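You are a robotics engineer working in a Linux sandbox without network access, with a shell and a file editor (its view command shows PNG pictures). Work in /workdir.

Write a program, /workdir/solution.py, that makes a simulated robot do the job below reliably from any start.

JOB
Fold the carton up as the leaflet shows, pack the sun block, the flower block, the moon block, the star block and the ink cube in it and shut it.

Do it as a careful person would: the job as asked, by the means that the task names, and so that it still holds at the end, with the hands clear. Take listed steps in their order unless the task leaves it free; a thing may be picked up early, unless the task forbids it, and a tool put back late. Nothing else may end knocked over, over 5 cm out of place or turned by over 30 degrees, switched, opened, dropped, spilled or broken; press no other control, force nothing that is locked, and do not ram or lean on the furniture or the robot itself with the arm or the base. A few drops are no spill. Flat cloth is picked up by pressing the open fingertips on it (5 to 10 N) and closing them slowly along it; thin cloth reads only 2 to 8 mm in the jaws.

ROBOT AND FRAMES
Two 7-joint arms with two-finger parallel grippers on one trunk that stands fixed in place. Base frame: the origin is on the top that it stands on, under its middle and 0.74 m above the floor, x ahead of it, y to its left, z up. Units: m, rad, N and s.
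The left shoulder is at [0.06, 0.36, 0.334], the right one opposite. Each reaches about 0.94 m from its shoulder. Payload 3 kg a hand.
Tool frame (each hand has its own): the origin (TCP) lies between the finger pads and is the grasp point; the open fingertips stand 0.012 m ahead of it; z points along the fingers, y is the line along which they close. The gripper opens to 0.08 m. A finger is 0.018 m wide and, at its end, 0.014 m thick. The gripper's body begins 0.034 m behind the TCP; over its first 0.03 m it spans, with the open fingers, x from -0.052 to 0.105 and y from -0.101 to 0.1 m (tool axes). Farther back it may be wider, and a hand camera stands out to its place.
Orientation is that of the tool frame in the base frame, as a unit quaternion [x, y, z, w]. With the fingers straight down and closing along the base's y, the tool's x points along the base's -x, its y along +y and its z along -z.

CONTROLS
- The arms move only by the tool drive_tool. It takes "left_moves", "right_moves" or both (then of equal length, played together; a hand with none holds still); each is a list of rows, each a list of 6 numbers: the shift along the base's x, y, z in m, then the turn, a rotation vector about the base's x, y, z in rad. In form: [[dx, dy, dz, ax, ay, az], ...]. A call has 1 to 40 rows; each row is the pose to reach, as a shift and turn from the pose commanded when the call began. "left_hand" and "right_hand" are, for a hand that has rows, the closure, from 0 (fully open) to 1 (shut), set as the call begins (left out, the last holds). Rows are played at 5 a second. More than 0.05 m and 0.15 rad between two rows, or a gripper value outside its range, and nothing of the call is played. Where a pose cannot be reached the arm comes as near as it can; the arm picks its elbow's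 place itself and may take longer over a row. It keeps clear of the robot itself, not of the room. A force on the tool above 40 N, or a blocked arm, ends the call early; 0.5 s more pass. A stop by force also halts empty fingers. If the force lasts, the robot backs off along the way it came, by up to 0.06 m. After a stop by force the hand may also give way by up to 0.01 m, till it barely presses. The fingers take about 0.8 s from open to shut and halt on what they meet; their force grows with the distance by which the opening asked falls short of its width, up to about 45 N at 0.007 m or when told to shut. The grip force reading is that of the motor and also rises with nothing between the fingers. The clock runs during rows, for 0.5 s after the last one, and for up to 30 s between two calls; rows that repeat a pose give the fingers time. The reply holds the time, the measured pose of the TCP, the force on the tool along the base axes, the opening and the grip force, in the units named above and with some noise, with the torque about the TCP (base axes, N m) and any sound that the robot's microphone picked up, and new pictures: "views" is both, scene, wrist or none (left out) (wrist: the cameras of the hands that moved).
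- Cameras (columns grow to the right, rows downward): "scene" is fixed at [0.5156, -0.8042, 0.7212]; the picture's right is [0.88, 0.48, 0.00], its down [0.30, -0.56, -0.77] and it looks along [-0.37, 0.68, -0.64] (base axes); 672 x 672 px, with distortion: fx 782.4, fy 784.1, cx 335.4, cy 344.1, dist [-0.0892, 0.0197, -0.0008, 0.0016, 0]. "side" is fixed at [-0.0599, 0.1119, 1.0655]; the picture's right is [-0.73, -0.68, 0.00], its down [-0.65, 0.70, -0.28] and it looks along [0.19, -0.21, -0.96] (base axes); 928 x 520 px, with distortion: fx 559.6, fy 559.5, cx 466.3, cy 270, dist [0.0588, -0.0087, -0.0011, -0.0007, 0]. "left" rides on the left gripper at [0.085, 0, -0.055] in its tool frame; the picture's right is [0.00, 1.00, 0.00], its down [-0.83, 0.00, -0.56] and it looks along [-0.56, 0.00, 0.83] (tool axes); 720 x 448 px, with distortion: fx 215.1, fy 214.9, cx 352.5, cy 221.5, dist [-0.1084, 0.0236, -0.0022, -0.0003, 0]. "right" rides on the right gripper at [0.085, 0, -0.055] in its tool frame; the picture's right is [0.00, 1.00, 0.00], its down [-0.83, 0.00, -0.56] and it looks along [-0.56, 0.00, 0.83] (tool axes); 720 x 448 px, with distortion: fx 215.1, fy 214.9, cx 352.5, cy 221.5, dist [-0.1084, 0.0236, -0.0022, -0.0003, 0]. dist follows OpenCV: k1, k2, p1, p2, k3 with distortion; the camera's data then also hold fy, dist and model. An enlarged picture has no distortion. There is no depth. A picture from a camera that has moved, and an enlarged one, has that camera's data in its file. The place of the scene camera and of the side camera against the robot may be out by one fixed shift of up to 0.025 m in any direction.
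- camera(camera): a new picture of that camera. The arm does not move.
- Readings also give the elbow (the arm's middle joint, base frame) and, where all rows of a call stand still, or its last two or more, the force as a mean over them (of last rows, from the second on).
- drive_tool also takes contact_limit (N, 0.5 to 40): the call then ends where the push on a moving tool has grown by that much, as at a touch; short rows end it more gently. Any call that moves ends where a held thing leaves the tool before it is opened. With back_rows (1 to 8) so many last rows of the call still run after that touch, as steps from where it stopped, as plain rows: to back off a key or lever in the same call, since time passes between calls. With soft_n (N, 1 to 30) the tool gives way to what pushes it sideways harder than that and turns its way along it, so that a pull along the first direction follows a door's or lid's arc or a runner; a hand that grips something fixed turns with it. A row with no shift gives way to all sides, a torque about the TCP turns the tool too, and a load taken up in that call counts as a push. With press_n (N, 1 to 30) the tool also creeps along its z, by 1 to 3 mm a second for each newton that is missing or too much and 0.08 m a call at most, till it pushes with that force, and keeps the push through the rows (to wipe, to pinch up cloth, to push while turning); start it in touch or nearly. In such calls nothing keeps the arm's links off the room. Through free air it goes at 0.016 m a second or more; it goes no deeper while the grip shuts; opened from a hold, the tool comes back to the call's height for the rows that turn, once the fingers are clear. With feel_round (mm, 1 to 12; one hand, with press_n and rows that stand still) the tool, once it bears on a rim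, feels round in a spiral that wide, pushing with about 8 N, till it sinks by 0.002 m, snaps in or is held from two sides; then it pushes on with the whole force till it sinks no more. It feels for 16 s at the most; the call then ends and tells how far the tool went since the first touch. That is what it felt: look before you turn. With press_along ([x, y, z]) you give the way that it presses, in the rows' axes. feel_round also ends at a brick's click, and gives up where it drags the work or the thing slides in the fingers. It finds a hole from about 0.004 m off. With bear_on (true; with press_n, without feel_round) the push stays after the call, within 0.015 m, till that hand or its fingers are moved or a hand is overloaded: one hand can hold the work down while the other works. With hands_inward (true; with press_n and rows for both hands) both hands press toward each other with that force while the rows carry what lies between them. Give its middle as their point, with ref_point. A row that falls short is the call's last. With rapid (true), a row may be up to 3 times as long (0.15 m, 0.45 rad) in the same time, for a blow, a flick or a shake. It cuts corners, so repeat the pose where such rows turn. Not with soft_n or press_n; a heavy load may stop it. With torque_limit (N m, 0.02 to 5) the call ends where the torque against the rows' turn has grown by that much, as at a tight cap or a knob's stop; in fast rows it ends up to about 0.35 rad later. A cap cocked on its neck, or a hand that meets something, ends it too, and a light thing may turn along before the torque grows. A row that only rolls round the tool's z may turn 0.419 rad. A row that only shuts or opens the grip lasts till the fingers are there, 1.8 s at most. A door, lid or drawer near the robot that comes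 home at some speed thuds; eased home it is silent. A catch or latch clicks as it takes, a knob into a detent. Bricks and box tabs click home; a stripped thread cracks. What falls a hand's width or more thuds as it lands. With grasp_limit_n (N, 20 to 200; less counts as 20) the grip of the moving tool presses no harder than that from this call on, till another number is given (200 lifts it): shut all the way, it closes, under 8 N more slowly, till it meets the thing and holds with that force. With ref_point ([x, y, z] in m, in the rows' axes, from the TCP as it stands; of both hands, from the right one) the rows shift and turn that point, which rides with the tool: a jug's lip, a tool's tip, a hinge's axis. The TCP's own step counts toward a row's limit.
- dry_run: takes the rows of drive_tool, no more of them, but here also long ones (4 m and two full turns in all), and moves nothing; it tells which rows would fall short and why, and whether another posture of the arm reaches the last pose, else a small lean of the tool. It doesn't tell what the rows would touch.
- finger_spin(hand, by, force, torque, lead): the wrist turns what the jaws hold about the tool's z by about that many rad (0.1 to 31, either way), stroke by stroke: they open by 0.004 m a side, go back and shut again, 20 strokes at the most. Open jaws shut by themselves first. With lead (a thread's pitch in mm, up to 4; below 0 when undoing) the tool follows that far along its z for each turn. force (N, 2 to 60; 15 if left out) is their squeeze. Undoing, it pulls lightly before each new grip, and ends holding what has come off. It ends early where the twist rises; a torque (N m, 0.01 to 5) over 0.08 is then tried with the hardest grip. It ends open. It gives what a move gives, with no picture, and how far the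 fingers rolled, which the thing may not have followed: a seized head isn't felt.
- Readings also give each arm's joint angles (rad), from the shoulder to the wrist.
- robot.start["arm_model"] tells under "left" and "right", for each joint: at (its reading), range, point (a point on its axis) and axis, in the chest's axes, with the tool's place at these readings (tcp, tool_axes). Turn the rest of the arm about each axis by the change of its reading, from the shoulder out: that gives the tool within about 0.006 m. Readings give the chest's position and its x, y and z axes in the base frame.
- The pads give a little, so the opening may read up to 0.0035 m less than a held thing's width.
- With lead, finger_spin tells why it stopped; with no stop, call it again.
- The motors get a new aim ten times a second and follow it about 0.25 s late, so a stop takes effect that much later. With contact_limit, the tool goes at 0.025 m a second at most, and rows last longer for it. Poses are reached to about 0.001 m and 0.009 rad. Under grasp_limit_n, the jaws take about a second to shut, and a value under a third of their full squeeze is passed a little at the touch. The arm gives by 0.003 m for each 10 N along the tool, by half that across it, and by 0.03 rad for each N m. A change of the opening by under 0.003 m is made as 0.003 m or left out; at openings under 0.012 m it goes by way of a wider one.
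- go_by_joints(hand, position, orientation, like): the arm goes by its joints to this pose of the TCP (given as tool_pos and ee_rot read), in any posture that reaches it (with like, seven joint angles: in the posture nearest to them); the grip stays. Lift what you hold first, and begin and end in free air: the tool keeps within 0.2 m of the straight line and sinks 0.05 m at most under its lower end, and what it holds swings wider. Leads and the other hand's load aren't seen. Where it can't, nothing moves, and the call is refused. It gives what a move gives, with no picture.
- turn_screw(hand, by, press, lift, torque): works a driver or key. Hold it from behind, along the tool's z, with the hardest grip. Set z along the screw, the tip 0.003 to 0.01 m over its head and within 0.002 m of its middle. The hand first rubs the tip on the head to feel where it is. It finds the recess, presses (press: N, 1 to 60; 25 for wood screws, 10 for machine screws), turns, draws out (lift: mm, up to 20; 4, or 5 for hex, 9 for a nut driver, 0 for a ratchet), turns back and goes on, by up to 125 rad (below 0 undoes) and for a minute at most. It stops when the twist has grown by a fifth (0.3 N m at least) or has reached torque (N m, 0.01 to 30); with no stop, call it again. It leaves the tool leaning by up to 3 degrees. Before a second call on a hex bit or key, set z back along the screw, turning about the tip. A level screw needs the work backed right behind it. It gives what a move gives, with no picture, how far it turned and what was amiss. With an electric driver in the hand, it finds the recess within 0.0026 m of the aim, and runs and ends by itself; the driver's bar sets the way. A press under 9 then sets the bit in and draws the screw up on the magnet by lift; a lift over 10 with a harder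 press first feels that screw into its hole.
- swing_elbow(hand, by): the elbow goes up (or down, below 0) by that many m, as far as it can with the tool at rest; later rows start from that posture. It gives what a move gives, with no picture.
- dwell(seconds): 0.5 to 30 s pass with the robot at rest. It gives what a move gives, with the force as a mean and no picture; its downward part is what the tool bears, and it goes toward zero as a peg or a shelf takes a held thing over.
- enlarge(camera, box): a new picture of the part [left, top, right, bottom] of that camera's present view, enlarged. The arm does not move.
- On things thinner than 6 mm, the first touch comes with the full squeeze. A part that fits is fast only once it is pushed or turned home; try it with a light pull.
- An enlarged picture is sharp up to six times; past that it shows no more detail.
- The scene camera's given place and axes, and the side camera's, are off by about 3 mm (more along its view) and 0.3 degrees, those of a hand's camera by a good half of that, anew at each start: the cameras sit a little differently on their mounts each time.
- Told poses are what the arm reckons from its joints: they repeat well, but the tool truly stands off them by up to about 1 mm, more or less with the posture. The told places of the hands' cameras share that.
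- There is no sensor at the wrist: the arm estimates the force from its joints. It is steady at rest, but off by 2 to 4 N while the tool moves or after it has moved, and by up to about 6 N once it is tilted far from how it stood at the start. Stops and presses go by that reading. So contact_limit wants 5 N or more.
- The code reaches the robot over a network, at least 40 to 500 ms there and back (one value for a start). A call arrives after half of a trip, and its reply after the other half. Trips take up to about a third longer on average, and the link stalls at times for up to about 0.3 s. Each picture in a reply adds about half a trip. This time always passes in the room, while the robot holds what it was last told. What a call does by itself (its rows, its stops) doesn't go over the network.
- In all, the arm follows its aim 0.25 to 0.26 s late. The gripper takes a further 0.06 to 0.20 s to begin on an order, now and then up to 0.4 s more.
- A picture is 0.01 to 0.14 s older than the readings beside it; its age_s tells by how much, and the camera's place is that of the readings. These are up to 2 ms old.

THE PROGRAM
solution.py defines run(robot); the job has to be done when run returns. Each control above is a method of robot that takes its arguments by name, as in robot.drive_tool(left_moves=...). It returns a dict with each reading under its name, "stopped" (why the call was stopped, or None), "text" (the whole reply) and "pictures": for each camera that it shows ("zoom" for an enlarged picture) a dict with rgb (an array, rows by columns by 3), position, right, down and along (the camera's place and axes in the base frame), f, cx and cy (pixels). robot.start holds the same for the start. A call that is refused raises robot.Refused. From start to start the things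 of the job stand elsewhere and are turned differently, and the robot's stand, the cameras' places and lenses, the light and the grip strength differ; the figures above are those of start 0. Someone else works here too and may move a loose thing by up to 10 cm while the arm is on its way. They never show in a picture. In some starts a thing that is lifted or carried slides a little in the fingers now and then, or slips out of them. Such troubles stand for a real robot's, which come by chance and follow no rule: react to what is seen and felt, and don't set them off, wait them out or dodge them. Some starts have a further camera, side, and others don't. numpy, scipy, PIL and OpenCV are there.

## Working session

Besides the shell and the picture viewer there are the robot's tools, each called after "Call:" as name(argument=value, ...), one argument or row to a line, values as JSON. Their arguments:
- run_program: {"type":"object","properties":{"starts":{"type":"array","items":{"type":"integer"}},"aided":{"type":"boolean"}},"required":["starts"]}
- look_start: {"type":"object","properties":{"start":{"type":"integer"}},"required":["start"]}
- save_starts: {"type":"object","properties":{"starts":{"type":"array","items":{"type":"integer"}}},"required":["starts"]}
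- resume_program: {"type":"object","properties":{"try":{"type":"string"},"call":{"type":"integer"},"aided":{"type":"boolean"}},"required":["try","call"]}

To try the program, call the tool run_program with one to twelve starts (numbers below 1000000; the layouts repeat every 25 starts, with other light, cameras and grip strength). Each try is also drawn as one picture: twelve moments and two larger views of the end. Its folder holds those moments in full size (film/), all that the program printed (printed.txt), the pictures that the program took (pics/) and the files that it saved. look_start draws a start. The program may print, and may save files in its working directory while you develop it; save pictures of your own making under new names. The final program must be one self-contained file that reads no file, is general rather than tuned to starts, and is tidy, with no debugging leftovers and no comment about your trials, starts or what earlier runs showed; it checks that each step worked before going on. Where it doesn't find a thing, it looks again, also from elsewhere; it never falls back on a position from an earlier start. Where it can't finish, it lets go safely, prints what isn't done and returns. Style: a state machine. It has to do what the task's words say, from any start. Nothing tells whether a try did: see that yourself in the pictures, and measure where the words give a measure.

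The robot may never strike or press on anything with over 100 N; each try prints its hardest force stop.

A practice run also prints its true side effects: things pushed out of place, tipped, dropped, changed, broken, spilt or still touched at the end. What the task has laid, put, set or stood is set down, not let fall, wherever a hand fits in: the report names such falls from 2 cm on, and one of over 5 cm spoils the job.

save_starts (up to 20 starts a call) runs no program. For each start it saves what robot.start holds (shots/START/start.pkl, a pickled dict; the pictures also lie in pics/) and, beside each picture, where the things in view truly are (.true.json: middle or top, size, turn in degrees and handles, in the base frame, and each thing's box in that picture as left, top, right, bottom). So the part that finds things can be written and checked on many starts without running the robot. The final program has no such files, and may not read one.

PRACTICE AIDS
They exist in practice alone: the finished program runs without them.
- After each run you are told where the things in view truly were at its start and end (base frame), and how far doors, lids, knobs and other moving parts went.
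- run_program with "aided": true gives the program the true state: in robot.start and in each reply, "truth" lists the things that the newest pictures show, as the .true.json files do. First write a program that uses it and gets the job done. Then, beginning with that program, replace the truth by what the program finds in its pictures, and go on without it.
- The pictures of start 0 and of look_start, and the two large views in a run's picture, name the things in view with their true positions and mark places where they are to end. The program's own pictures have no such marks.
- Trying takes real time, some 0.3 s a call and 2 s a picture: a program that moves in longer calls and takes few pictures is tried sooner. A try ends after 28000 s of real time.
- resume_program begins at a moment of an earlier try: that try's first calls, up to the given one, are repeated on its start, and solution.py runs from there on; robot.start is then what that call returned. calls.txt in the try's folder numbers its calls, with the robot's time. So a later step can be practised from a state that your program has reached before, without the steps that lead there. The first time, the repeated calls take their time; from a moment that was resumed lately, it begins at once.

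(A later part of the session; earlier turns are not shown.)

```bash
cd /workdir; cat src/d_steps.py
```

```text
# ---------------------------------------------------------------- the job

SIDES_PLACE = Place(252, -120, 180)
EARS_PLACE = {FRONT: Place(260, -40, 180), BACK: Place(278, -12, 180)}
FRONT_PLACE = Place(262, -115, 180)
WINGS_PLACE = Place(252, 55, 180)
ROCK_PLACE = Place(255, -40, 185)
PACK_PLACE = Place(280, -50, 195)
TRAY_ASIDE = Place(193, 212, 0)
LEAFLET_ASIDE_X = 440.0
BOX_END_X = 192.0
SPOTS = ((-28, -36), (28, -36), (-28, 0), (28, 0), (0, 36), (-28, 38), (28, 38))
DRAG_SPOT = (-106, -58, 0)  # one finger on the far wall and one on its front ear
SIDE_HAND = {NEAR: "left", FAR: "right"}
CREASE_TIME = 10.0  # seconds for which a fold is held beyond its angle

Pair = namedtuple("Pair", "names hinge length v opening lean overfold rest")
SIDE_PAIR = Pair(SIDES, SIDE_HINGE, WALL, 20, 48, 0, 141, 80)
WING_PAIR = Pair(WINGS, WING_HINGE, WING, 200, 16, 4, 162, 90)


def free_spot(packed):
    """A spot on the floor of the box with room for a block and the fingers."""
    return max(SPOTS, key=lambda spot: min(room_to_grip(Place(*spot, 90), packed), -5))


class Hands:
    """The moves that fold and pack the carton. Each acts on the carton where it was last seen."""

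    def __init__(self, arms, carton):
        self.arms = arms
        self.carton = carton

    def at(self, *args, **kwargs):
        return self.carton.place.tool(*args, **kwargs)

    # -- making room

    def slide_leaflet(self, now, goal):
        """Takes the leaflet by a top corner, so that the wrist keeps off what is behind it, and slides it."""
        def grip(place):
            reach = LEAFLET_SLOPE - 25
            spot = place.point((reach * sin(LEAFLET_LEAN) + 2, LEAFLET_WIDTH / 2 - 28, reach * cos(LEAFLET_LEAN)))
            axes = place.axes @ turn((cos(LEAFLET_LEAN), 0, -sin(LEAFLET_LEAN)), -55) @ down(90, LEAFLET_LEAN, 0)
            return Pose(spot - TIP * axes[:, 2], axes)

        def clear(pose):
            back = pose.position - 55 * pose.axes[:, 2]
            return [Pose(back, pose.axes), Pose(back + [-60, 20, 70], pose.axes)]

        arms = self.arms
        beside, above = clear(grip(now))
        arms.arrive("left", above, 40)
        arms.go(left=beside)
        if not arms.go(left=grip(now), step=8, contact_limit=8):
            raise Trouble("the fingers met the leaflet too early")
        arms.grasp("left", 0.5, 10)
        arms.go(left=grip(goal), step=6, swivel=2, hold=1, contact_limit=12)
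        arms.jaws("left", 40)
        arms.go(left=clear(arms.aim["left"]), step=15)

    def slide_tray(self, now, goal, blocks):
        """Takes the tray by its rim, between the blocks, and slides it over the table."""
        taken = [now.local([block.x, block.y, 0])[:2] for block in blocks]
        along = max(range(-40, 100, 5), key=lambda u: min(
            [45, *(np.linalg.norm(spot - [u, -TRAY[1] / 2 + 8]) for spot in taken)]) - abs(u - 30) / 20)

        def grip(place, z=5.5):
            return place.tool((along, -TRAY[1] / 2 + 1.5, z), 0)

        arms = self.arms
        arms.arrive("right", grip(now, 32), 18)
        if not arms.go(right=grip(now), step=5, contact_limit=6):
            raise Trouble("the fingers met something on the tray")
        arms.grasp("right", 0.5, 10)
        arms.go(right=grip(goal), step=8, swivel=2, hold=1)
        arms.jaws("right", 18)

    def drag_blank(self, goal):
        """Presses on the flat blank and drags it toward a place.

        Fingers that are pushed ahead dig in, so they trail behind the wrist and never move away from their arm's base.
        """
        def reach(hand, point):
            return np.linalg.norm(point[:2] - ARM_BASE[hand])

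        now, arms = self.carton.place, self.arms
        start, end = now.point(DRAG_SPOT), goal.point(DRAG_SPOT)
        hand = min(HANDS if reach("right", start) > 350 else ["left"], key=lambda hand: reach(hand, end) - reach(hand, start))
        end[:2] = ARM_BASE[hand] + (end[:2] - ARM_BASE[hand]) * min(1, (reach(hand, start) + 3) / reach(hand, end))
        lean = 26 if end[0] > start[0] else 0

        def fingers(point, yaw, z):
            return Place(*point[:2], yaw).tool((0, 0, z), 0, lean, 180, (-FINGER, 0))

        # The fingers creep on the card, so they go a little farther than the blank is to go.
        end += (end - start) * (0.04 + 2 / max(10, np.linalg.norm(end - start)))
        twist = wrapped(goal.yaw - now.yaw)
        arms.rest(*set(HANDS) - {hand})
        arms.arrive(hand, fingers(start, now.yaw, 12), FULLY_OPEN)
        arms.move(hand, fingers(start, now.yaw, -3), step=2, hold=2)
        arms.move(hand, fingers(end, now.yaw + 1.1 * twist + np.clip(twist, -3, 3), -3), step=3.5, swivel=1.5, hold=2, contact_limit=24)
        dragged = Place(*arms.aim[hand].position[:2], bearing(arms.aim[hand].axes[:, 1]) + 90)
        self.carton.place = Place(*dragged.point(np.negative(DRAG_SPOT))[:2], dragged.yaw)
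        arms.move(hand, raised(arms.aim[hand], 10), step=4)

    def take_wall(self, v, lean=0, toward=None, z=32, posture=None):
        """Pinches the far wall with the right hand; returns the grip's pose as a function of place and height."""
        def grip(place, height=z, u=-SIDE_HINGE):
            return place.tool((u, v, height), 90, lean, toward)

        place, slant = self.carton.place, 35 * cos(self.carton.angle["far side"])
        self.arms.arrive("right", grip(place, 70, -SIDE_HINGE - slant), 30, posture)
        if not self.arms.go(right=grip(place, z, -SIDE_HINGE - slant), step=8, contact_limit=8):
            raise Trouble("a finger came down on the side wall")
        self.arms.grasp("right", 0.5, 8, grip(place))
        return grip

    def carry(self, goal):
        grip = self.take_wall(20)
        self.arms.go(right=grip(goal, 33), step=10, swivel=3, hold=1)
        self.carton.place = goal
        self.arms.jaws("right", 30)

    # -- side walls and lid wings

    def fold_pair(self, pair, goal=None):
        """Folds up two flaps that lie flat opposite each other, one hand at each."""
        arms, edge = self.arms, pair.hinge + pair.length
        table = {NEAR: 0.0, FAR: 0.0}

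        def finger(side, u, z, lean=0.0):
            return self.at((side * u, pair.v, z + table[side]), 0, lean, 0 if side == NEAR else 180, (-side * FINGER, 0))

        def both(points, step, **options):
            arms.go(**{hand: [finger(side, *point) for point in points] for side, hand in SIDE_HAND.items()},
                    step=step, hold=1, **options)

        def one(side, points, step):
            arms.move(SIDE_HAND[side], [finger(side, *point) for point in points], step=step, hold=1)

        def span():
            return np.linalg.norm(arms.pose("left").position - arms.pose("right").position)

        def on_edge(angle, bite, lean):
            reach = pair.length - bite
            return pair.hinge + reach * cos(angle) + 0.7 * sin(angle), max(0.5, reach * sin(angle) - 4.5), lean

        def under(angle, bite):
            return (pair.hinge + pair.length * cos(angle) + 1.5 * sin(angle) - bite,
                    min(pair.length - 9, pair.length * sin(angle) - 10), pair.lean)

        def over(angle):
            reach = pair.length - 10
            return (pair.hinge + reach * cos(angle) + 1.5 * sin(angle), 1.5 + reach * sin(angle) - 1.5 * cos(angle),
                    np.interp(angle, [90, 140], [pair.lean, 15]))

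        arms.arrive("left", finger(NEAR, 115, 125), pair.opening, "squeeze near")
        arms.arrive("right", finger(FAR, 135, 125), pair.opening, "squeeze far")
        both([(edge + 6, 35), (edge + 6, 4)], 20)
        both([(edge + 6, -2)], 1, contact_limit=30)
        table = {side: arms.pose(hand).position[2] - TIP for side, hand in SIDE_HAND.items()}

        # Between the fingers the edges centre the blank, and they rise with them.
        both([(edge + 6, 0.3, -3), (edge + 2, 0.3, -3), (edge, 0, -3), (edge - 2, -0.3, -3), (edge - 2, 6, -3)], 3)
        if goal:
            self.carton.place = goal
            arms.go(left=finger(NEAR, edge - 2, 6, -3), right=finger(FAR, edge - 2, 6, -3), step=8, swivel=2, hold=1)
        both([(edge - 2, 14, -3)], 3)
        flat = span()
        for bite in (6, 8, 10, 12, 13.5):
            both([(edge - bite, 14, -3)], 2)
            if flat - span() > 4:
                break
        else:
            both([(edge - 2, 10, -3), (edge + 6, 4, -3)], 3)
            raise Trouble("the flaps did not give at their creases")

        # Taken anew from lower down, both are creased halfway, so that a finger fits under each.
        arms.wait(2)
        both([(edge - 4, 11, -3), (edge + 2, 7, -3), (edge + 4, 4, -3), (edge + 4, 0.5, -3)], 3)
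        both([on_edge(*point) for point in ((8, 2, -3), (12, 4, -3), (18, 6, -3), (24, 6, -3),
                                            (30, 5, -2), (37, 5, 0), (45, 5, 2))], 3)
        arms.wait(2)
        both([on_edge(35, 4, 2), on_edge(28, 2, 2), on_edge(22, 0, 2), on_edge(20, -5, 2),
              (edge + 4, 4, 2), (edge - 2.5, 6, 2)], 5)

        # One after the other is folded well past upright, against the other hand.
        for side in (FAR, NEAR):
            one(side, [under(*point) for point in ((27, 3), (32, 4), (38, 4), (45, 3), (55, 2), (65, 2), (75, 2), (90, 2))], 5)
            one(side, [over(angle) for angle in np.linspace(105, pair.overfold, 6)], 7)
            arms.wait(CREASE_TIME)
            one(side, [over(angle) for angle in np.linspace(pair.overfold - 15, 95, 5)]
                + [(pair.hinge + 14, pair.length - 9, pair.lean)], 10)
            if side == FAR:
                one(side, [(pair.hinge + 14, 20, 10), (pair.hinge + 14, 8, 18), (pair.hinge + 3, 8, 18)], 7)
        self.carton.angle.update(dict.fromkeys(pair.names, pair.rest))
        arms.go(left=finger(NEAR, 100, 80), right=finger(FAR, 100, 80, 10))

    # -- ears

    def ear_pose(self, side, end, angle, off=0.0, lift=0.0):
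        """Shut fingers against the outside of an ear that stands at an angle; end is -1 in front and 1 behind."""
        along = np.array([-side * sin(angle), end * cos(angle), 0])
        outward = np.array([side * cos(angle), end * sin(angle), 0])
        azimuth = end * side * np.clip(angle, 0 if end > 0 else 12 if side == NEAR else 30, 180 if side == NEAR else 50)
        back = np.interp(angle, [0, 45, 90], (23, 17, 10) if end > 0 else (12, 6, 0)) if side == NEAR else 0
        lean = 4 * outward - back * along
        axes = down(azimuth, np.linalg.norm(lean), bearing(lean))
        corners = SHUT_FINGERS @ axes.T
        height = 20 - corners[:, 2].min()
        corners = corners[corners[:, 2] + height < 50]
        depth = corners @ outward
        contact = np.average(corners, 0, np.exp(-depth / 1.5))
        spot = [side * 82, end * 68, height + lift] + (40 - contact @ along) * along + (1.5 + off - depth.min()) * outward
        place = self.carton.place
        return Pose(place.point(spot), place.axes @ axes)

    def fold_ears(self, end, sides):
        """One hand folds the ears of one end while the other holds the blank down at the other end."""
        arms = self.arms
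        folder, holder = ("left", "right") if end < 0 else ("right", "left")
        spot, azimuth, posture = ((-38, 128), 90, "hold lid") if end < 0 else ((0, -140), -110, "hold front")
        arms.rest(folder)
        arms.arrive(holder, self.at((*spot, 8), azimuth), 56, posture)
        arms.move(holder, self.at((*spot, -3), azimuth), step=2, hold=1)
        for side in sides:
            def pose(angle, **more):
                return self.ear_pose(side, end, angle, **more)

            off = 14 + 75 * max(0.0, cos(self.carton.angle[SIDE_NAME[side]]) - 0.1) + (10 if side == NEAR and end > 0 else 0)
            arms.arrive(folder, pose(0, off=off, lift=42), 0, EARS[end][side] if side == NEAR else None)
            arms.move(folder, pose(0, off=off), step=15)
            arms.move(folder, [pose(angle) for angle in np.linspace(0, 156, 15)], step=10, hold=1)
            arms.wait(CREASE_TIME)
            arms.move(folder, [pose(angle) for angle in np.linspace(146, 80, 6)]
                      + [pose(75, off=4), pose(75, off=4, lift=42)], step=12)
            self.carton.angle[EARS[end][side]] = 88
        if end > 0:
            above, *push = (self.at((u, 50, z), 170, 15, 270) for u, z in ((116, 64), (116, 38), (91, 38), (104, 38), (104, 64)))
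            arms.swing("right", raised(above, 70), "near wall")
            arms.go(right=[above, *push], step=12)
        arms.move(holder, raised(arms.aim[holder], 60))

    # -- front wall

    def on_inner_wall(self, u, angle):
        """A point near the end of the inner wall, bent by an angle over the upright front wall."""
        return u, -FRONT_HINGE + 42 * sin(angle) - 1.5 * cos(angle), 50 + 42 * cos(angle) + 1.5 * sin(angle)

    def straddle(self, v, z, y, lean=0):
        """The left hand across the front wall, with the point that is y behind the middle of its fingers at (v, z)."""
        return self.at((10, v, z), 0, lean, -90, (0, -y))

    def raise_front(self):
        """Creases the front wall upright and the inner wall over the ears, and lets them spring back halfway."""
        arms = self.arms

        def under(angle, bite, lean):
            return self.at((-55, -FRONT_HINGE - FRONT_LENGTH * cos(angle) - 1.5 * sin(angle) + 12 * sin(lean) + bite,
                            1.5 + FRONT_LENGTH * sin(angle) - 12 * cos(lean)), -90, lean, -90, (-FINGER, 0))

        def creasing(angle):
            return self.at(self.on_inner_wall(-45, angle), -90, 3 + angle / 6, -90, (-FINGER, 0))

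        # The right hand lifts the carton a little, so that a left finger gets under the front edge.
        grip = self.take_wall(44, 25, 90, posture="hold wall")
        place = self.carton.place = FRONT_PLACE
        arms.go(right=grip(place, 46), step=8, swivel=3, hold=1)
        arms.arrive("left", under(9, -14, 15), 0, "raise front")
        arms.go(left=under(9, 3.5, 15), step=3, hold=1)
        arms.go(left=[under(13, 4, 15), under(18, 4, 15)], right=[grip(place, 38), grip(place, 29.5)], step=3, hold=1)
        arms.go(left=[under(*point) for point in ((25, 3, 15), (32, 3, 15), (40, 3, 15), (50, 2, 12), (60, 2, 8),
                                                  (70, 1, 5), (75, 1, 4), (80, 1, 3), (85, 1, 3), (90, 0, 3))], step=4, hold=1)
        arms.go(left=[creasing(angle) for angle in (5, 15, 30, 45, 60, 75, 90)], step=5, hold=1)
        arms.wait(5)
        arms.go(left=[creasing(angle) for angle in (70, 50, 30, 10)] + [under(angle, -3, 10) for angle in (80, 65, 50)], step=12)
        arms.go(left=raised(under(50, -20, 10), 30), right=grip(place, 31.5))
        self.carton.angle.update({"front wall": 50, "wall top": 50, "inner wall": 5})

    def roll_front(self):
        """Rolls the inner wall over the ears: the open left hand pushes it in with one finger and straddles both walls."""
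        arms, gap = self.arms, 46
        outside = gap / 2 + FINGER_END
        arms.swing("left", self.straddle(-125, 110, outside), "roll front")
        arms.move("left", self.straddle(-125, 85, outside, 6), gap)
        arms.go(left=[self.straddle(-108, 78, outside, 12), self.straddle(-85, 87, outside, 15)]
                + [self.straddle(*self.on_inner_wall(0, angle)[1:], outside, lean)
                   for angle, lean in ((15, 18), (30, 22), (45, 28), (52, 34))], step=8)

        # The wall is set upright while the inner wall still slopes upward, or that would drag an ear in with it.
        arms.go(left=[self.straddle(v, z, -gap / 2, lean) for v, z, lean in
                      ((-85, 46, 36), (-74.5, 44, 36), (-74, 42, 24), (-74, 38, 12), (-74, 21, 12))], step=4, swivel=4, hold=3)
        arms.move("right", raised(arms.aim["right"], 1.5), 32, hold=3)
        arms.go(right=[self.at((-SIDE_HINGE, 60, 66), 90, 25, 90), self.at((-125, 90, 90), 90, 15, 90)])
        self.squeeze_front()

    def retake_front(self):
        """Straddles a front wall that is rolled in but not latched."""
        self.arms.arrive("left", self.straddle(-64, 75, 0), 70, "roll front")
        self.arms.go(left=self.straddle(-64, 30, 0), step=8, contact_limit=10)
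        self.squeeze_front()

    def squeeze_front(self):
        """Works the inner wall upright by squeezes, and with the fingers still round it presses the tabs in with the palm."""
        arms = self.arms
        for gap, z in ((36, 25), (28, 21), (22, 17), (28, 11)):
            arms.move("left", self.straddle(-74.4, z, -gap / 2), gap, step=5, hold=2)
        for _ in range(12):
            arms.move("left", self.straddle(-74.4, 12, -4.5), 0, hold=4)
            if arms.opening("left") < 11:
                arms.jaws("left", 13)
                arms.go(left=self.straddle(-70, 1.5, 0), step=1.5, hold=2, contact_limit=25)
            if arms.clicks >= 2:
                break
            arms.move("left", self.straddle(-72, 11, -12), 28, hold=3)
        arms.move("left", self.straddle(-69, 14, 0), 50, hold=3)
        arms.go(left=self.straddle(-69, 80, 0))
        self.press_front()

    def press_front(self):
        self.arms.move("left", self.at((0, -68, 70), 0), 0, hold=3)
        self.arms.go(left=self.at((0, -68, 56), 0), step=10)
        self.arms.go(left=self.at((0, -68, 45), 0), step=1.5, hold=3)
        self.arms.go(left=self.at((0, -68, 70), 0))

    # -- back wall and lid flap

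    def fold_back(self):
        """Creases the back wall by rocking the box back onto it, while the lid lies on the table."""
        arms = self.arms
        grip = self.take_wall(-33, 33, 270, 31, "rock")
        level, hinge = grip(ROCK_PLACE), ROCK_PLACE.point((0, BACK_HINGE, 1.5))

        def rocked(angle):
            tilt = turn(ROCK_PLACE.axes[:, 0], -angle)
            return Pose(hinge + tilt @ (level.position - hinge), tilt @ level.axes)

        arms.go(right=[rocked(angle) for angle in np.linspace(0, 75, 12)], step=12, hold=2)
        arms.wait(CREASE_TIME)
        arms.go(right=[rocked(angle) for angle in np.linspace(68, 0, 11)], step=15, hold=2)
        arms.go(right=grip(PACK_PLACE), step=10, swivel=3, hold=1)
        self.carton.place, self.carton.angle["back wall"] = PACK_PLACE, 28
        arms.jaws("right", 28)

    def fold_flap(self):
        """Takes the flap at the end of the raised lid and turns it about its crease."""
        arms = self.arms
        crease = self.carton.flap_crease()
        slope = self.carton.angle["back wall"] + self.carton.angle["lid"] + self.carton.angle["flap"]

        def grip(angle, reach=15):
            return self.at((-25, crease[1] + reach * cos(angle), crease[2] + reach * sin(angle)), 0, 90 - angle, 90)

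        first, last = max(slope, 62), self.carton.angle["back wall"] + self.carton.angle["lid"] + 117
        arms.swing("right", grip(90, 90), "flap")
        arms.move("right", grip(first, 65), FULLY_OPEN)
        arms.go(right=grip(first), step=15)
        arms.grasp("right", 0.5, 8)
        arms.go(right=[grip(angle) for angle in np.linspace(first, last, 13)[1:]], swivel=5, hold=1)
        arms.wait(CREASE_TIME)
        arms.go(right=[grip(angle) for angle in np.linspace(last, last - 43, 5)[1:]], swivel=5, hold=1)
        self.carton.angle["flap"] = 68
        arms.jaws("right", 56)
        arms.go(right=grip(last - 43, 70))

    # -- blocks

    def pack(self, block, spot):
        arms, box = self.arms, self.carton.place
        grip = block.tool((0, 0, 12), 0, pick_lean(block, box))
        arms.move("right", raised(grip, 24), 48)
        if not arms.go(right=grip, step=8, contact_limit=8):
            raise Trouble("a finger came down on a block")
        arms.grasp("right", 15, 45)

        # The block stays low until it has to pass over the front wall.
        way = [raised(grip, 26), self.at((spot[0], -116, 38), 90, 12), self.at((spot[0], -104, 70), 90, 12)]
        if box.local(grip.position)[1] > -150:
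            way = [raised(grip, 62)]
        arms.go(right=way + [self.at((*spot, z), 90, 12) for z in (70, 38)], step=24)
        arms.go(right=self.at((*spot, 11.5), 90, 12), step=5, hold=1, contact_limit=12)
        arms.jaws("right", 38)
        arms.go(right=self.at((*spot, 62), 90, 12))
        arms.lift_elbows("right")

    # -- lid

    def shut(self):
        """The right hand brings the lid down; the left keeps the box from sliding and then tucks the flap in."""
        arms = self.arms

        def behind(angle, u, gap=0):
            reach = WALL + LID
            return self.at((u, BACK_HINGE + reach * cos(angle) + 11 + gap, reach * sin(angle) - 16.5), 90)

        def on_lid(angle, reach=40, lean=10, u=-20):
            return self.at((u, BACK_HINGE - reach * cos(angle) + 1.5 * sin(angle), 50.4 + reach * sin(angle) + 1.5 * cos(angle)),
                           90, lean, 90, (-FINGER, 0))

        def stop(v, z):
            return self.at((-105, v, z), 270, 12, 270, (-FINGER, 0))

        def tuck(v, z, u=15):
            return self.at((u, v, z), 270, 8, 270, (-FINGER, 0))

        slope = self.carton.angle["back wall"]
        arms.arrive("right", self.at((-45, 100, 170), 90), 44, "lid")
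        arms.go(right=[self.at((-45, 250, 160), 90), behind(slope, -40, 14)])
        arms.rest("left")
        arms.swing("left", stop(-60, 160), "stop")
        arms.move("left", stop(-82, 62), FULLY_OPEN)
        arms.go(left=[stop(-82, 22), stop(-74.5, 22)], step=10, hold=1)
        arms.go(right=[behind(angle, np.interp(angle, [60, 80], [-40, -30])) for angle in np.linspace(slope, 88, 7)], step=15, hold=1)
        arms.go(right=[on_lid(*point) for point in ((86, 115, 12, -30), (78, 105, 15, -30), (74, 88, 15, -30), (67, 84, 15, -30),
                                                    (60, 78, 15, -25), (55, 60, 14), (53, 40, 12))], step=10, hold=1)
        arms.go(right=[on_lid(angle) for angle in (47, 42, 35, 30)], step=5, hold=1)
        arms.go(left=[stop(-92, 24), stop(-108, 67)], step=10, hold=1)
        arms.go(right=[on_lid(25), on_lid(20)], step=5, hold=1)
        arms.swing("left", tuck(-108, 70, -20), "tuck")
        arms.move("left", tuck(-95, 67), 64)
        arms.go(left=tuck(-58, 67), step=4, hold=1)
        arms.go(right=[on_lid(angle) for angle in (17, 14, 11)], left=[tuck(-59, z) for z in (63, 60, 58)], step=1.5, hold=1)
        arms.go(left=[tuck(-100, 66), tuck(-115, 80, -10)], step=10)
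        arms.go(right=[on_lid(angle) for angle in (8, 4, 0)], step=2, hold=1)
        self.carton.angle.update({"back wall": 89, "lid": 92, "flap": 88})
        arms.wait(CREASE_TIME)
        arms.go(right=[on_lid(10), self.at((-25, 90, 120), 90)], step=10)

    def push_box(self, by):
        """Pushes the shut box toward the robot with open fingers against its far wall."""
        def fingers(u, z=15):
            return self.at((u, 0, z), 0, 15, 180, (FINGER, 0))

        wall = -SIDE_HINGE - 1.5
        self.arms.arrive("right", fingers(wall - 10, 70), FULLY_OPEN)
        self.arms.go(right=fingers(wall - 10), step=15)
        self.arms.go(right=fingers(wall + by), step=6, hold=1)
        self.arms.go(right=[fingers(wall + by - 10), fingers(wall + by - 10, 70)], step=15)
        self.carton.place = Place(*self.carton.place.point((by, 0, 0))[:2], self.carton.place.yaw)
```

```bash
cd /workdir; cat src/e_job.py; cat src/z_dev.py
```

```text
class Job:
    """The state machine. A state looks first, and then either hands on to the next state or acts and is entered again."""

    VISITS = Counter(place_blank=12, fold_sides=6, fold_ears=14, fold_front=6, fold_wings=8, fold_back=8, fold_flap=6, pack=20)

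    def __init__(self, robot):
        self.arms = Arms(robot)
        self.carton = Carton()
        self.eyes = Eyes(self.arms, self.carton)
        self.hands = Hands(self.arms, self.carton)
        self.leaflet_home = self.tray_home = None

    def standing(self, names, least, most=180):
        return all(least < self.carton.angle[name] < most for name in names)

    def brought_to(self, place):
        """Tells whether the carton is at a work place, and carries it there if not."""
        if self.carton.place.near(place, 8, 3):
            return True
        self.arms.rest("left")
        self.hands.carry(place)
        return False

    def survey(self):
        self.eyes.survey()
        return "clear_leaflet"

    def clear_leaflet(self):
        now = self.eyes.leaflet()
        self.leaflet_home = self.leaflet_home or now
        if now is None or now.x - LEAFLET_WIDTH / 2 * abs(sin(now.yaw)) > LEAFLET_ASIDE_X - 12:
            return "clear_tray"
        self.hands.slide_leaflet(now, Place(LEAFLET_ASIDE_X, now.y, 0))
        return "clear_leaflet"

    def clear_tray(self):
        now, blocks = self.eyes.tray()
        self.tray_home = self.tray_home or now
        if now.near(TRAY_ASIDE, 10, 4):
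            return "place_blank"
        self.hands.slide_tray(now, TRAY_ASIDE, blocks.values())
        return "clear_tray"

    def place_blank(self):
        self.eyes.look()
        if self.carton.place.near(SIDES_PLACE, 10, 4):
            return "fold_sides"
        self.hands.drag_blank(SIDES_PLACE)
        return "place_blank"

    def fold_sides(self):
        self.eyes.look(SIDES)
        if self.standing(SIDES, 65):
            return "fold_ears"
        if not self.carton.place.near(SIDES_PLACE, 14, 5):
            return "place_blank"
        self.hands.fold_pair(SIDE_PAIR, SIDES_PLACE)
        return "fold_sides"

    def fold_ears(self):
        self.eyes.look([*SIDES, *EARS[FRONT].values(), *EARS[BACK].values()])
        for end, ears in EARS.items():
            flat = [side for side, name in ears.items() if not self.standing([name], 70)]
            if flat:
                if self.brought_to(EARS_PLACE[end]):
                    self.hands.fold_ears(end, flat)
                return "fold_ears"
        return "fold_front"

    def fold_front(self):
        if self.arms.clicks >= 2:
            self.carton.latch()
            return "fold_wings"
        self.eyes.look([*SIDES, "inner wall"] if self.standing(["front wall"], 20) else SIDES)
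        if self.standing(["inner wall"], 70):
            self.hands.retake_front()
        else:
            self.arms.rest("left")
            self.hands.raise_front()
            self.hands.roll_front()
        return "fold_front"

    def fold_wings(self):
        self.eyes.look(WINGS)
        if self.standing(WINGS, 75):
            return "fold_back"
        if self.brought_to(WINGS_PLACE):
            self.hands.fold_pair(WING_PAIR)
        return "fold_wings"

    def fold_back(self):
        self.eyes.look(["back wall"], "right" if self.standing(["back wall"], 18) else "left")
        if self.standing(["back wall"], 18):
            return "fold_flap"
        if self.brought_to(ROCK_PLACE):
            self.arms.park_left()
            self.hands.fold_back()
        return "fold_back"

    def fold_flap(self):
        self.arms.park_left()
        self.eyes.look(["back wall", "flap"] if self.standing(["flap"], 45) else ["back wall"], "right")
        if self.standing(["flap"], 55):
            return "pack"
        self.hands.fold_flap()
        return "fold_flap"

    def pack(self):
        self.arms.park_left()
        packed = self.eyes.packed()
        missing = [name for name in BLOCKS if name not in packed]
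        if not missing:
            return "shut"
        self.hands.pack(self.eyes.block(missing[0]), free_spot(packed.values()))
        return "pack"

    def shut(self):
        if self.standing(["lid"], 45):
            self.eyes.look(["back wall", "lid"])
        else:
            self.eyes.look(["back wall"], "right")
        if self.standing(["back wall", "lid"], 80):
            return "put_back"
        self.hands.shut()
        return "shut"

    def put_back(self):
        self.eyes.look()
        if self.carton.place.x < BOX_END_X + 25:
            return "return_tray"
        self.arms.rest("left")
        self.hands.push_box(self.carton.place.x - BOX_END_X)
        return "put_back"

    def return_tray(self):
        now, blocks = self.eyes.tray()
        if now.near(self.tray_home, 15, 6):
            return "return_leaflet"
        self.hands.slide_tray(now, self.tray_home, blocks.values())
        return "return_tray"

    def return_leaflet(self):
        home = self.leaflet_home
        now = home and self.eyes.leaflet()
        if now is None:
            return None
        overlap = home.local(block_of(self.carton.place, (-85, 85), (-76, 76), (0,)))[:, 0].max() + 10
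        goal = Place(*home.point((max(0, overlap), 0, 0))[:2], home.yaw)
        if now.near(goal, 15, 6):
            return None
        self.hands.slide_leaflet(now, goal)
        return "return_leaflet"


def run(robot):
    job = Job(robot)
    state, visits = "survey", Counter()
    while state:
        visits[state] += 1
        if visits[state] > (Job.VISITS[state] or 4) or visits["trouble"] > 8:
            print("too often", state)
            break
        print("STATE", state)
        try:
            state = getattr(job, state)()
        except Trouble as trouble:
            print(f"TROUBLE {state}: {trouble}")
            visits["trouble"] += 1
            job.arms.back_off()
    job.arms.back_off()

# ---- practice only ----
import pickle as _pk, traceback as _tb, builtins as _bi
np.set_printoptions(precision=1,suppress=True,linewidth=200)
_log=open('log.txt','w'); _T={}; _tape=None
def print(*a):
    _log.write(' '.join(map(str,a))+'\n'); _log.flush()
def _mir(eyes,x,y,yaw): return Place(x,-y,-yaw) if eyes.arms.mirrored else Place(x,y,yaw)
def _truth(eyes,name):
    t=_T.get(name)
    if not t: return None
    x,y,yaw=t['centre'][0]*1000,t['centre'][1]*1000,t['yaw']
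    if 'leaflet' in name: yaw=wrapped(yaw+90,180); x,y=x-96*cos(yaw),y-96*sin(yaw)
    if 'tray' in name: yaw=wrapped(yaw,180)
    return _mir(eyes,x,y,yaw)
def _truth_blocks(eyes): return [_truth(eyes,n) for n in _T if n.endswith(' block') or n=='ink cube']
def _truth_angles(mirrored):
    far,near=('right','left') if mirrored else ('left','right')
    N={'front wall':'front wall','wall top':'wall top','inner wall':'inner wall','back wall':'back wall','lid':'lid','lid flap':'flap'}
    for a,b in ((far,'far'),(near,'near')): N.update({a+' side':b+' side',a+' front ear':b+' front ear',a+' back ear':b+' back ear',a+' lid wing':b+' wing'})
    return {b:_T['carton '+a]['now'] for a,b in N.items() if 'carton '+a in _T}
def _truth_place(mirrored):
    t=_T['carton']; x,y,yaw=t['centre'][0]*1000,t['centre'][1]*1000,t['yaw']
    return Place(x,-y,(180-yaw)%360) if mirrored else Place(x,y,yaw%360)
def _short(A): return ' '.join(f"{''.join(w[0] for w in n.split())}={a:.0f}" for n,a in A.items() if abs(a)>2)
def _watch(cls,name,show):
    f=getattr(cls,name)
    def g(self,*a,**k):
        r=f(self,*a,**k)
        try: show(self,r,*a)
        except Exception as e: print('  show failed',repr(e))
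        return r
    setattr(cls,name,g)
def _err(eyes,p,name,period=360):
    t=_truth(eyes,name)
    if p is None or t is None: return f'{np.array(p) if p else p}'
    e=np.array(p)-t; e[2]=wrapped(e[2],period); return f'{np.array(p)} err {e}'
def _show_carton(eyes,r,*a):
    c=eyes.carton; s=f'  see {np.array(c.place)} q={_Q[0]:.2f} {_short(c.angle)}'
    if 'carton' in _T:
        A=_truth_angles(eyes.arms.mirrored); e=np.array(c.place)-_truth_place(eyes.arms.mirrored); e[2]=wrapped(e[2])
        s+=f' | err {e} '+' '.join(f"{''.join(w[0] for w in n.split())}:{a:.0f}" for n,a in A.items() if abs(a-c.angle[n])>4.5)
    print(s)
_Q=[0]
_watch(Carton,'find',lambda c,r,*a:_Q.__setitem__(0,r))
_watch(Eyes,'survey',_show_carton)
_watch(Eyes,'_fit',_show_carton)
_watch(Eyes,'leaflet',lambda e,r:print('  leaflet',_err(e,r,'box folding leaflet')))
_watch(Eyes,'tray',lambda e,r:print('  tray',_err(e,r[0],'order tray'),len(r[1])))
_watch(Eyes,'block',lambda e,r,n:print('  ',n,_err(e,r,n,90)))
_watch(Eyes,'packed',lambda e,r:print('  packed',*(f'{n[:4]}{np.array(p).round()}' for n,p in r.items())))
def _peek(arms,cam='left',only=None):
    arms.robot.camera(camera=cam); A=_truth_angles(arms.mirrored)
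    print('  peek',np.array(_truth_place(arms.mirrored)),round(_T['carton']['centre'][2]*1000),_short({n:a for n,a in A.items() if not only or any(w in n for w in only)}))
_inner=run
class _Tape:
    def __init__(s,robot):
        s._r=robot; s._n=0; s.Refused=robot.Refused; s._old=[]; s._f=open('tape.pkl','wb')
        if _RESUME:
            with open(_RESUME[0],'rb') as f: s._old=[_pk.load(f) for _ in range(_RESUME[1]+1)]
            s.start=s._unpack(s._old[0][2]); _pk.dump(s._old[0],s._f)
        else:
            s.start=robot.start; _pk.dump(('start',{},s._pack(robot.start)),s._f)
        s._note('start',{},s.start)
    def _pack(s,o):
        o=dict(o)
        if o.get('pictures'): o['pictures']={k:{**c,'rgb':cv2.imencode('.png',c['rgb'])[1].tobytes()} for k,c in o['pictures'].items()}
        return o
    def _unpack(s,o):
        o=dict(o)
        if o.get('pictures'): o['pictures']={k:{**c,'rgb':cv2.imdecode(np.frombuffer(c['rgb'],'u1'),1)} for k,c in o['pictures'].items()}
        return o
    def _note(s,name,kw,o):
        for t in o.get('truth') or []: _T[t['name']]=t
        hs=[h for h in HANDS if h+'_moves' in kw or kw.get('hand')==h]; f=lambda a,k=1:','.join(f'{x*k:.0f}' for x in a)
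        ex=[l for l in o.get('text','').split('\n') if 'heard' in l or 'out of reach' in l]
        print(f"#{s._n} {name[:5]}",*(f"{h[0]}={f(o[h+'_tool_pos'],1000)} F={f(o[h+'_wrist_force'])} op={o[h+'_opening']*1000:.0f}" for h in hs),*(['STOP',o['stopped'][:120]] if o.get('stopped') else []),*ex)
        return o
    def __getattr__(s,name):
        def call(**kw):
            s._n+=1
            if s._n<len(s._old):
                e=s._old[s._n]; _pk.dump(e,s._f); s._f.flush()
                if e[0]!=name: print('REPLAY MISMATCH',s._n,e[0],name); raise SystemExit
                for k in ('left_moves','right_moves'):
                    if (k in kw)!=(k in e[1]) or k in kw and np.abs(np.array(kw[k][-1])-e[1][k][-1]).max()>3e-4: print('REPLAY DIFFERS',s._n,k)
                if s._n==len(s._old)-1: print('=== live from here')
                if 'refused' in e[2]: raise s.Refused(e[2]['refused'])
                return s._note(name,kw,s._unpack(e[2]))
            try: o=getattr(s._r,name)(**kw)
            except s.Refused as x:
                print(f'#{s._n} REFUSED',x); _pk.dump((name,kw,{'refused':str(x)}),s._f); s._f.flush(); raise
            _pk.dump((name,kw,s._pack(o)),s._f); s._f.flush(); return s._note(name,kw,o)
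        return call
def run(robot):
    try: _inner(_Tape(robot))
    except SystemExit: pass
    except Exception: print(_tb.format_exc())
```

```bash
cd /workdir; cat src/b_view.py src/c2_eyes.py
```

```text
# ---------------------------------------------------------------- pictures

class View:
    """A picture and the camera that took it."""

    FINGERTIPS = 0.27   # slope, in the camera's axes, below which the hand is in the picture

    def __init__(self, picture, flip=np.eye(3), shift=np.zeros(3)):
        self.rgb = picture["rgb"]
        self.focal = np.array([picture["f"], picture.get("fy", picture["f"])])
        self.centre = np.array([picture["cx"], picture["cy"]]) - 0.5
        self.distortion = picture.get("dist", np.zeros(5))
        self.axes = flip @ np.array([picture[key] for key in ("right", "down", "along")]).T
        self.position = flip @ picture["position"] * 1000 + self.axes @ shift

    def project(self, points):
        """Pixels of points; those behind the camera or far to its side land outside the picture."""
        seen = (np.asarray(points, float) - self.position) @ self.axes
        depth = np.maximum(seen[..., 2], 0.35 * np.hypot(seen[..., 0], seen[..., 1]) + 1e-6)
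        x, y = seen[..., 0] / depth, seen[..., 1] / depth
        k1, k2, p1, p2, k3 = self.distortion
        r2 = x * x + y * y
        gain = 1 + r2 * (k1 + r2 * (k2 + r2 * k3))
        bent = np.stack([x * gain + 2 * p1 * x * y + p2 * (r2 + 2 * x * x),
                         y * gain + 2 * p2 * x * y + p1 * (r2 + 2 * y * y)], -1)
        return bent * self.focal + self.centre


def mount_error(view, pose, opening):
    """How far a hand's camera sits from its told place, in its own axes, judged by the dark finger pads in its picture."""
    width, tip, heel = 9.2, 8.9, -5.7
    rim = np.array([(width, z, 1, 0) for z in np.linspace(heel + 1, tip - 1, 10)]
                   + [(y, z, 0, np.sign(z)) for y in np.linspace(2, width - 1, 6) for z in (tip, heel)])
    inside, outside = (np.array([[9.3, side * (opening / 2 + y), z] for side in (1, -1) for y, z in rim[:, :2] + by * rim[:, 2:]])
                       @ pose.axes.T + pose.position for by in (-0.6, 0.6))
    light = blurred(np.log(view.rgb.mean(2) + 4), 0.7)

    def contrast(shift):
        dark, bright = (sampled(light, view.project(points - view.axes @ shift)) for points in (inside, outside))
        return np.clip(bright - dark, -0.1, 0.8).sum()

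    tries = np.mgrid[-5:6, -5:6, -6:7:2].reshape(3, -1).T
    return climbed(contrast, max(tries, key=contrast), np.diag([0.5, 0.5, 1.0]), 3)


# Points on the edges of a thing, in its own axes. `along` runs along the edge, with the yellower side on its right.
# The columns of `weights` tell how much a point counts as a step in yellowness, as any edge, and as cut flutes.
Marks = namedtuple("Marks", "points along weights")


def marks_along(corners, weights, spacing=5.0):
    points, along = [], []
    for start, end in zip(np.array(corners[:-1], float), np.array(corners[1:], float)):
        count = max(1, round(np.linalg.norm(end - start) / spacing))
        points += [start + (end - start) * (index + 0.5) / count for index in range(count)]
        along += [(end - start) / np.linalg.norm(end - start)] * count
    return Marks(np.array(points), np.array(along), np.tile(weights, (len(points), 1)))


def blurred(image, sigma):
    return cv2.GaussianBlur(image, (0, 0), sigma)


def disc(size):
    return cv2.getStructuringElement(cv2.MORPH_ELLIPSE, (size, size))


def sampled(image, pixels):
    """The values of an image between its pixels; beyond its rim they are those of the rim."""
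    pixels = np.clip(pixels, 0, np.array(image.shape[1::-1]) - 1.001)
    (column, row), (x, y) = pixels.astype(int).T, (pixels % 1).T.reshape(2, -1, *[1] * (image.ndim - 2))
    return ((1 - y) * ((1 - x) * image[row, column] + x * image[row, column + 1])
            + y * ((1 - x) * image[row + 1, column] + x * image[row + 1, column + 1]))


def climbed(score, values, steps, halvings=2):
    """Goes uphill by the given steps, and then by smaller ones."""
    values = np.array(values, float)
    best = score(values)
    for size in 0.5 ** np.arange(halvings + 1):
        moved = True
        while moved:
            moved = False
            for step in np.r_[steps, -steps] * size:
                new = score(values + step)
                if new > best:
                    values, best, moved = values + step, new, True
    return values


class Plan:
    """A picture redrawn as from straight above, with a pixel to the mm at some height, and the edges in it.

    Card is told from the table by its yellowness, log(green / blue), which shadows and the light's colour hardly change.
    """

    def __init__(self, view, around, height=0.0, contrast=1.0):
        self.eye, self.height, self.corner = view.position, height, np.zeros(2)
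        bounds = self.pixels(around)
        self.corner = np.floor(bounds.min(0))
        columns, rows = np.ceil(bounds.max(0) - self.corner).astype(int)
        x, y = np.meshgrid(np.arange(columns) + self.corner[0], np.arange(rows) + self.corner[1])
        source = view.project(np.dstack([x, y, np.full_like(x, height)])).astype(np.float32)
        self.colour = np.log(cv2.remap(view.rgb.astype(np.float32), source, None, cv2.INTER_LINEAR) + 4)
        limit = np.minimum(view.rgb.shape[1::-1], [np.inf, view.centre[1] + view.FINGERTIPS * view.focal[1]]) - 1
        self.seen = cv2.erode(((source > 0) & (source < limit)).all(2).astype(np.uint8), disc(9), borderValue=0)
        self.yellow = self.colour[..., 1] - self.colour[..., 2]
        self.light = self.colour.mean(2)
        self.edges = self._edges(contrast)

    def _edges(self, contrast):
        def slopes(image):
            return np.array([cv2.Sobel(image, -1, 1, 0), cv2.Sobel(image, -1, 0, 1)]) / 8

        # A step in yellowness counts less again if it is far greater than the one sought.
        step = slopes(blurred(self.yellow, 1.2)) / (0.012 * contrast)
        step /= np.hypot(np.hypot(*step), 1) * (1 + (np.hypot(*step) / 4) ** 2)
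        edge = slopes(blurred(self.light, 0.8)) / (0.03 * contrast)
        x, y = edge / np.hypot(np.hypot(*edge), 1)

        # Flutes are the only edges whose brightness changes along them as well as across.
        dx, dy = slopes(self.light)
        xx, xy, yy = (blurred(product, 1.3) for product in (dx * dx, dx * dy, dy * dy))
        weaker, stronger = ((xx + yy + sign * np.hypot(xx - yy, 2 * xy)) / 2 for sign in (-1, 1))
        flutes = np.sqrt(np.maximum(weaker - 0.03 * stronger, 0))
        flutes = flutes / (flutes + 0.08)
        return np.dstack([*step, x * x - y * y, 2 * x * y, 3 * (flutes - blurred(flutes, 6))]) * self.seen[..., None]

    def _scale(self, points):
        return (self.eye[2] - self.height) / np.maximum(self.eye[2] - points[..., 2:], 20)

    def pixels(self, points):
        return self.eye[:2] + (points[..., :2] - self.eye[:2]) * self._scale(points) - self.corner

    def _probes(self, marks, place):
        """Where marks fall in the plan, and the pattern of edges that each stands for."""
        points = place.point(marks.points)
        pixels = self.pixels(points)
        along = (self.pixels(points + marks.along @ place.axes.T) - pixels) / self._scale(points)
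        length = np.linalg.norm(along, axis=1) + 1e-6
        x, y = along[:, 1] / length, -along[:, 0] / length
        step, edge, dark = marks.weights.T * np.minimum(length, 1)
        pattern = np.c_[step * x, step * y, edge * (x * x - y * y), edge * 2 * x * y, dark]
        return pixels.astype(np.float32), pattern.astype(np.float32), self._scale(points)

    def support(self, marks, place):
        """How well the picture bears out each mark, and how well it would at best."""
        pixels, pattern, _ = self._probes(marks, place)
        found = sampled(self.edges, pixels)
        return (found * pattern).sum(1), np.linalg.norm(pattern, axis=1) * sampled(self.seen, pixels)

    def score(self, marks, place):
        found, best = self.support(marks, place)
        return found.sum() - 0.1 * best.sum()

    def quality(self, marks, place):
        found, best = self.support(marks, place)
        return found.sum() / max(best.sum(), 0.6 * np.linalg.norm(marks.weights, axis=1).sum())

    def search(self, marks, guess, reach, swing, step=4.0):
        """The place that suits the marks best within `reach` (one value, or x and y) and `swing` degrees of a guess."""
        few = Marks(*(part[::1 + len(marks.points) // 160] for part in marks))
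        coarse = np.pad(blurred(self.edges, 0.55 * step), ((1, 1), (1, 1), (0, 0)))
        rows, columns = coarse.shape[:2]
        shifts = [np.arange(-(span // step), span // step + 1, dtype=np.float32) * step for span in np.broadcast_to(reach, 2)]
        lever = np.linalg.norm(few.points[:, :2], axis=1).mean()
        tried = []
        for yaw in guess.yaw + np.linspace(-swing, swing, 1 + 2 * int(np.radians(swing) * lever / step + 1)):
            pixels, pattern, scale = self._probes(few, guess._replace(yaw=yaw))
            column, row = (np.clip(pixels[:, [axis]] + scale * shifts[axis] + 1.5, 0, size - 1).astype(np.int32)
                           for axis, size in enumerate((columns, rows)))
            found = coarse.reshape(rows * columns, -1).take(row[:, :, None] * columns + column[:, None, :], axis=0)
            scores = (found.reshape(len(pixels), -1, found.shape[-1]) @ pattern[:, :, None]).sum(0).reshape(found.shape[1:3])
            j, i = np.unravel_index(scores.argmax(), scores.shape)
            tried.append((scores.max(), Place(guess.x + shifts[0][i], guess.y + shifts[1][j], yaw)))
        return max((self.refine(marks, place, step / 2) for _, place in sorted(tried)[-5:]), key=lambda place: self.score(marks, place))

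    def refine(self, marks, place, step=1.0):
        lever = np.radians(np.linalg.norm(marks.points[:, :2], axis=1).mean())
        return Place(*climbed(lambda values: self.score(marks, Place(*values)), place, np.diag([step, step, step / lever])))


class Eyes:
    """Brings a camera over a thing and finds it; where that fails, it looks again from elsewhere and more widely."""

    DETOURS = {50: (30, -60, 20), 100: (40, 20, 70)}

    def __init__(self, arms, carton):
        self.arms = arms
        self.carton = carton

    def _stand(self, hand, pose, posture=None):
        aim = self.arms.aim[hand]
        if np.linalg.norm(aim.position - pose.position) > 15 or np.trace(aim.axes.T @ pose.axes) < 2.99:
            self.arms.rise(hand)
            self.arms.swing(hand, pose, posture)

    def _viewpoints(self, hand, pose, posture=None):
        """Stops at a viewpoint and then at others near it; yields how much farther to search from each."""
        self._stand(hand, pose, posture)
        yield 0
        for wider, detour in self.DETOURS.items():
            self.arms.move(hand, Pose(pose.position + detour, pose.axes))
            yield wider

    def survey(self):
        """Finds the flat blank, and mirrors the scene if its lid lies toward the left arm."""
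        arms, carton = self.arms, self.carton
        arms.go(**{hand: [Pose(np.array([x, pose.position[1], 400]), pose.axes) for x in (pose.position[0], 470)]
                   for hand, pose in arms.aim.items()})
        arms.calibrate()
        arms.swing("right", upright(350, -480, 400, 170))
        marks = carton.marks(500 * UP, carton.angle)
        for wider in self._viewpoints("left", Pose(np.array([250.0, 0, 400]), down(180, 20, 0))):
            found = []
            for side in (-1, 1):
                area = block_of(Place(190, side * 190, 0), (-230 - wider, 230 + wider), (-320 - wider, 320 + wider), (0,))
                plan = Plan(arms.picture("left", area), area)
                place = plan.search(marks, Place(190, side * 130, 0), (150 + wider, 160 + wider), 180, 7.0)
                found.append((plan.quality(marks, place), place))
            quality, carton.place = max(found)
            if quality > 0.15:
                break
        if cos(carton.place.yaw) > 0:
            arms.swing("left", upright(350, 480, 400, 170))
            arms.mirror()
            carton.place = Place(carton.place.x, -carton.place.y, 180 - carton.place.yaw)

    def leaflet(self):
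        """Where the leaflet's foot is, or None if it does not stand ahead of the robot."""
        self.arms.rest("right")
        for wider in self._viewpoints("left", upright(440, -130, 420, 180)):
            area = block_of(Place(440, -130, 0), (-220 - wider, 300), (-480 - wider, 480 + wider), (0,))
            plan = Plan(self.arms.picture("left"), area, contrast=4)
            place = plan.search(LEAFLET_MARKS, Place(380, -130, 0), (130 + wider, 200 + wider), 25, 6.0)
            if plan.quality(LEAFLET_MARKS, place) > 0.35:
                return place
        return None

    def tray(self):
        """Where the tray is, and the blocks on it."""
        self.arms.rest("left")
        for wider in self._viewpoints("right", upright(200, 130, 200, 270)):
            area = block_of(Place(180, 160, 0), (-230 - wider, 230 + wider), (-130 - wider, 130 + wider), (0,))
            view = self.arms.picture("right", area)
            plan = Plan(view, area, contrast=4)
            place = plan.search(TRAY_MARKS, Place(180, 160, 0), 90 + wider, 25)
            if plan.quality(TRAY_MARKS, place) > 0.36:
                return place, find_blocks(Plan(view, area, BLOCK_TOP))
        raise Trouble("the tray is not to be seen")

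    def _fit(self, view, area, hinges, reach):
        """Fits the carton to a view, and leaves it as it was if the fit is poor."""
        carton = self.carton
        place, angle = carton.place, dict(carton.angle)
        if carton.find(Plan(view, area), hinges, reach) > 0.19:
            return True
        carton.place, carton.angle = place, angle
        return False

    def look(self, hinges=(), hand="left"):
        """Finds the carton and the angles of the named folds."""
        carton = self.carton
        for _ in range(3):
            guess = carton.place
            span = (-80 if carton.latched else -180, 80 if carton.angle["lid"] > 45 else 300)
            if hand == "left":
                self.arms.rest("right")
                x, y, _ = guess.point((0, np.mean(span), 0))
                pose = Pose(np.array([np.clip(x + 25, 240, 330), max(y, -150), 260]), down(180, 20, 0))
            else:
                pose = guess.tool((-15, 50, 260), 0)
            for wider in self._viewpoints(hand, pose):
                area = block_of(guess, (-155 - wider, 155 + wider), (span[0] - wider, span[1] + wider), (0, 50))
                if self._fit(self.arms.picture(hand, area), area, hinges, 60 + wider):
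                    break
            else:
                raise Trouble("the carton is not to be seen")
            if carton.place.near(guess, 30, 10):
                return

    def packed(self):
        """Finds the open box, and returns the blocks in it by name, placed in its own axes."""
        if np.linalg.norm(self.carton.place.local(self.arms.aim["right"].position)[:2]) > 150:
            self.look((), "right")
        guess = self.carton.place
        area = block_of(guess, (-110, 110), (-100, 100), (0, 50))
        self.arms.go(right=guess.tool((0, 45, 170), 90))
        view = self.arms.picture("right", area)
        if not (self._fit(view, area, (), 20) and self.carton.place.near(guess, 15, 6)):
            self.look((), "right")
            raise Trouble("the box has moved")
        box = self.carton.place
        inside = {name: Place(*box.local([block.x, block.y, 0])[:2], block.yaw - box.yaw)
                  for name, block in find_blocks(Plan(view, area, BLOCK_TOP)).items()}
        return {name: block for name, block in inside.items() if abs(block.x) < SIDE_HINGE and abs(block.y) < BACK_HINGE}

    def block(self, name):
        """Finds a block and leaves the open right hand over it; the place that it returns is turned as the hand is."""
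        arms = self.arms
        for wider in self._viewpoints("right", upright(200, 170, 200, 270), "pick"):
            area = block_of(Place(190, 200, 0), (-210 - wider, 210 + wider), (-110 - 2 * wider, 110 + wider), (0, 25))
            blocks = find_blocks(Plan(arms.picture("right", area), area, BLOCK_TOP))
            if name in blocks:
                break
        else:
            raise Trouble(f"the {name} is not to be seen")
        box = self.carton.place
        wall = [Place(*box.point((u, BLOCK / 2 - FRONT_HINGE, 0))[:2], box.yaw) for u in range(-70, 71, 20)]
        block = turned_for_grip(blocks.pop(name), [*blocks.values(), *wall])
        arms.go(right=block.tool((0, 0, 70), 0, pick_lean(block, box)), opening={"right": 48})
        area = block_of(block, (-50, 50), (-50, 50), (0, 25))
        close = find_blocks(Plan(arms.picture("right", area), area, BLOCK_TOP)).get(name)
        if close is None:
            raise Trouble(f"the {name} has moved")
        return close._replace(yaw=block.yaw + wrapped(close.yaw - block.yaw, 90))
```

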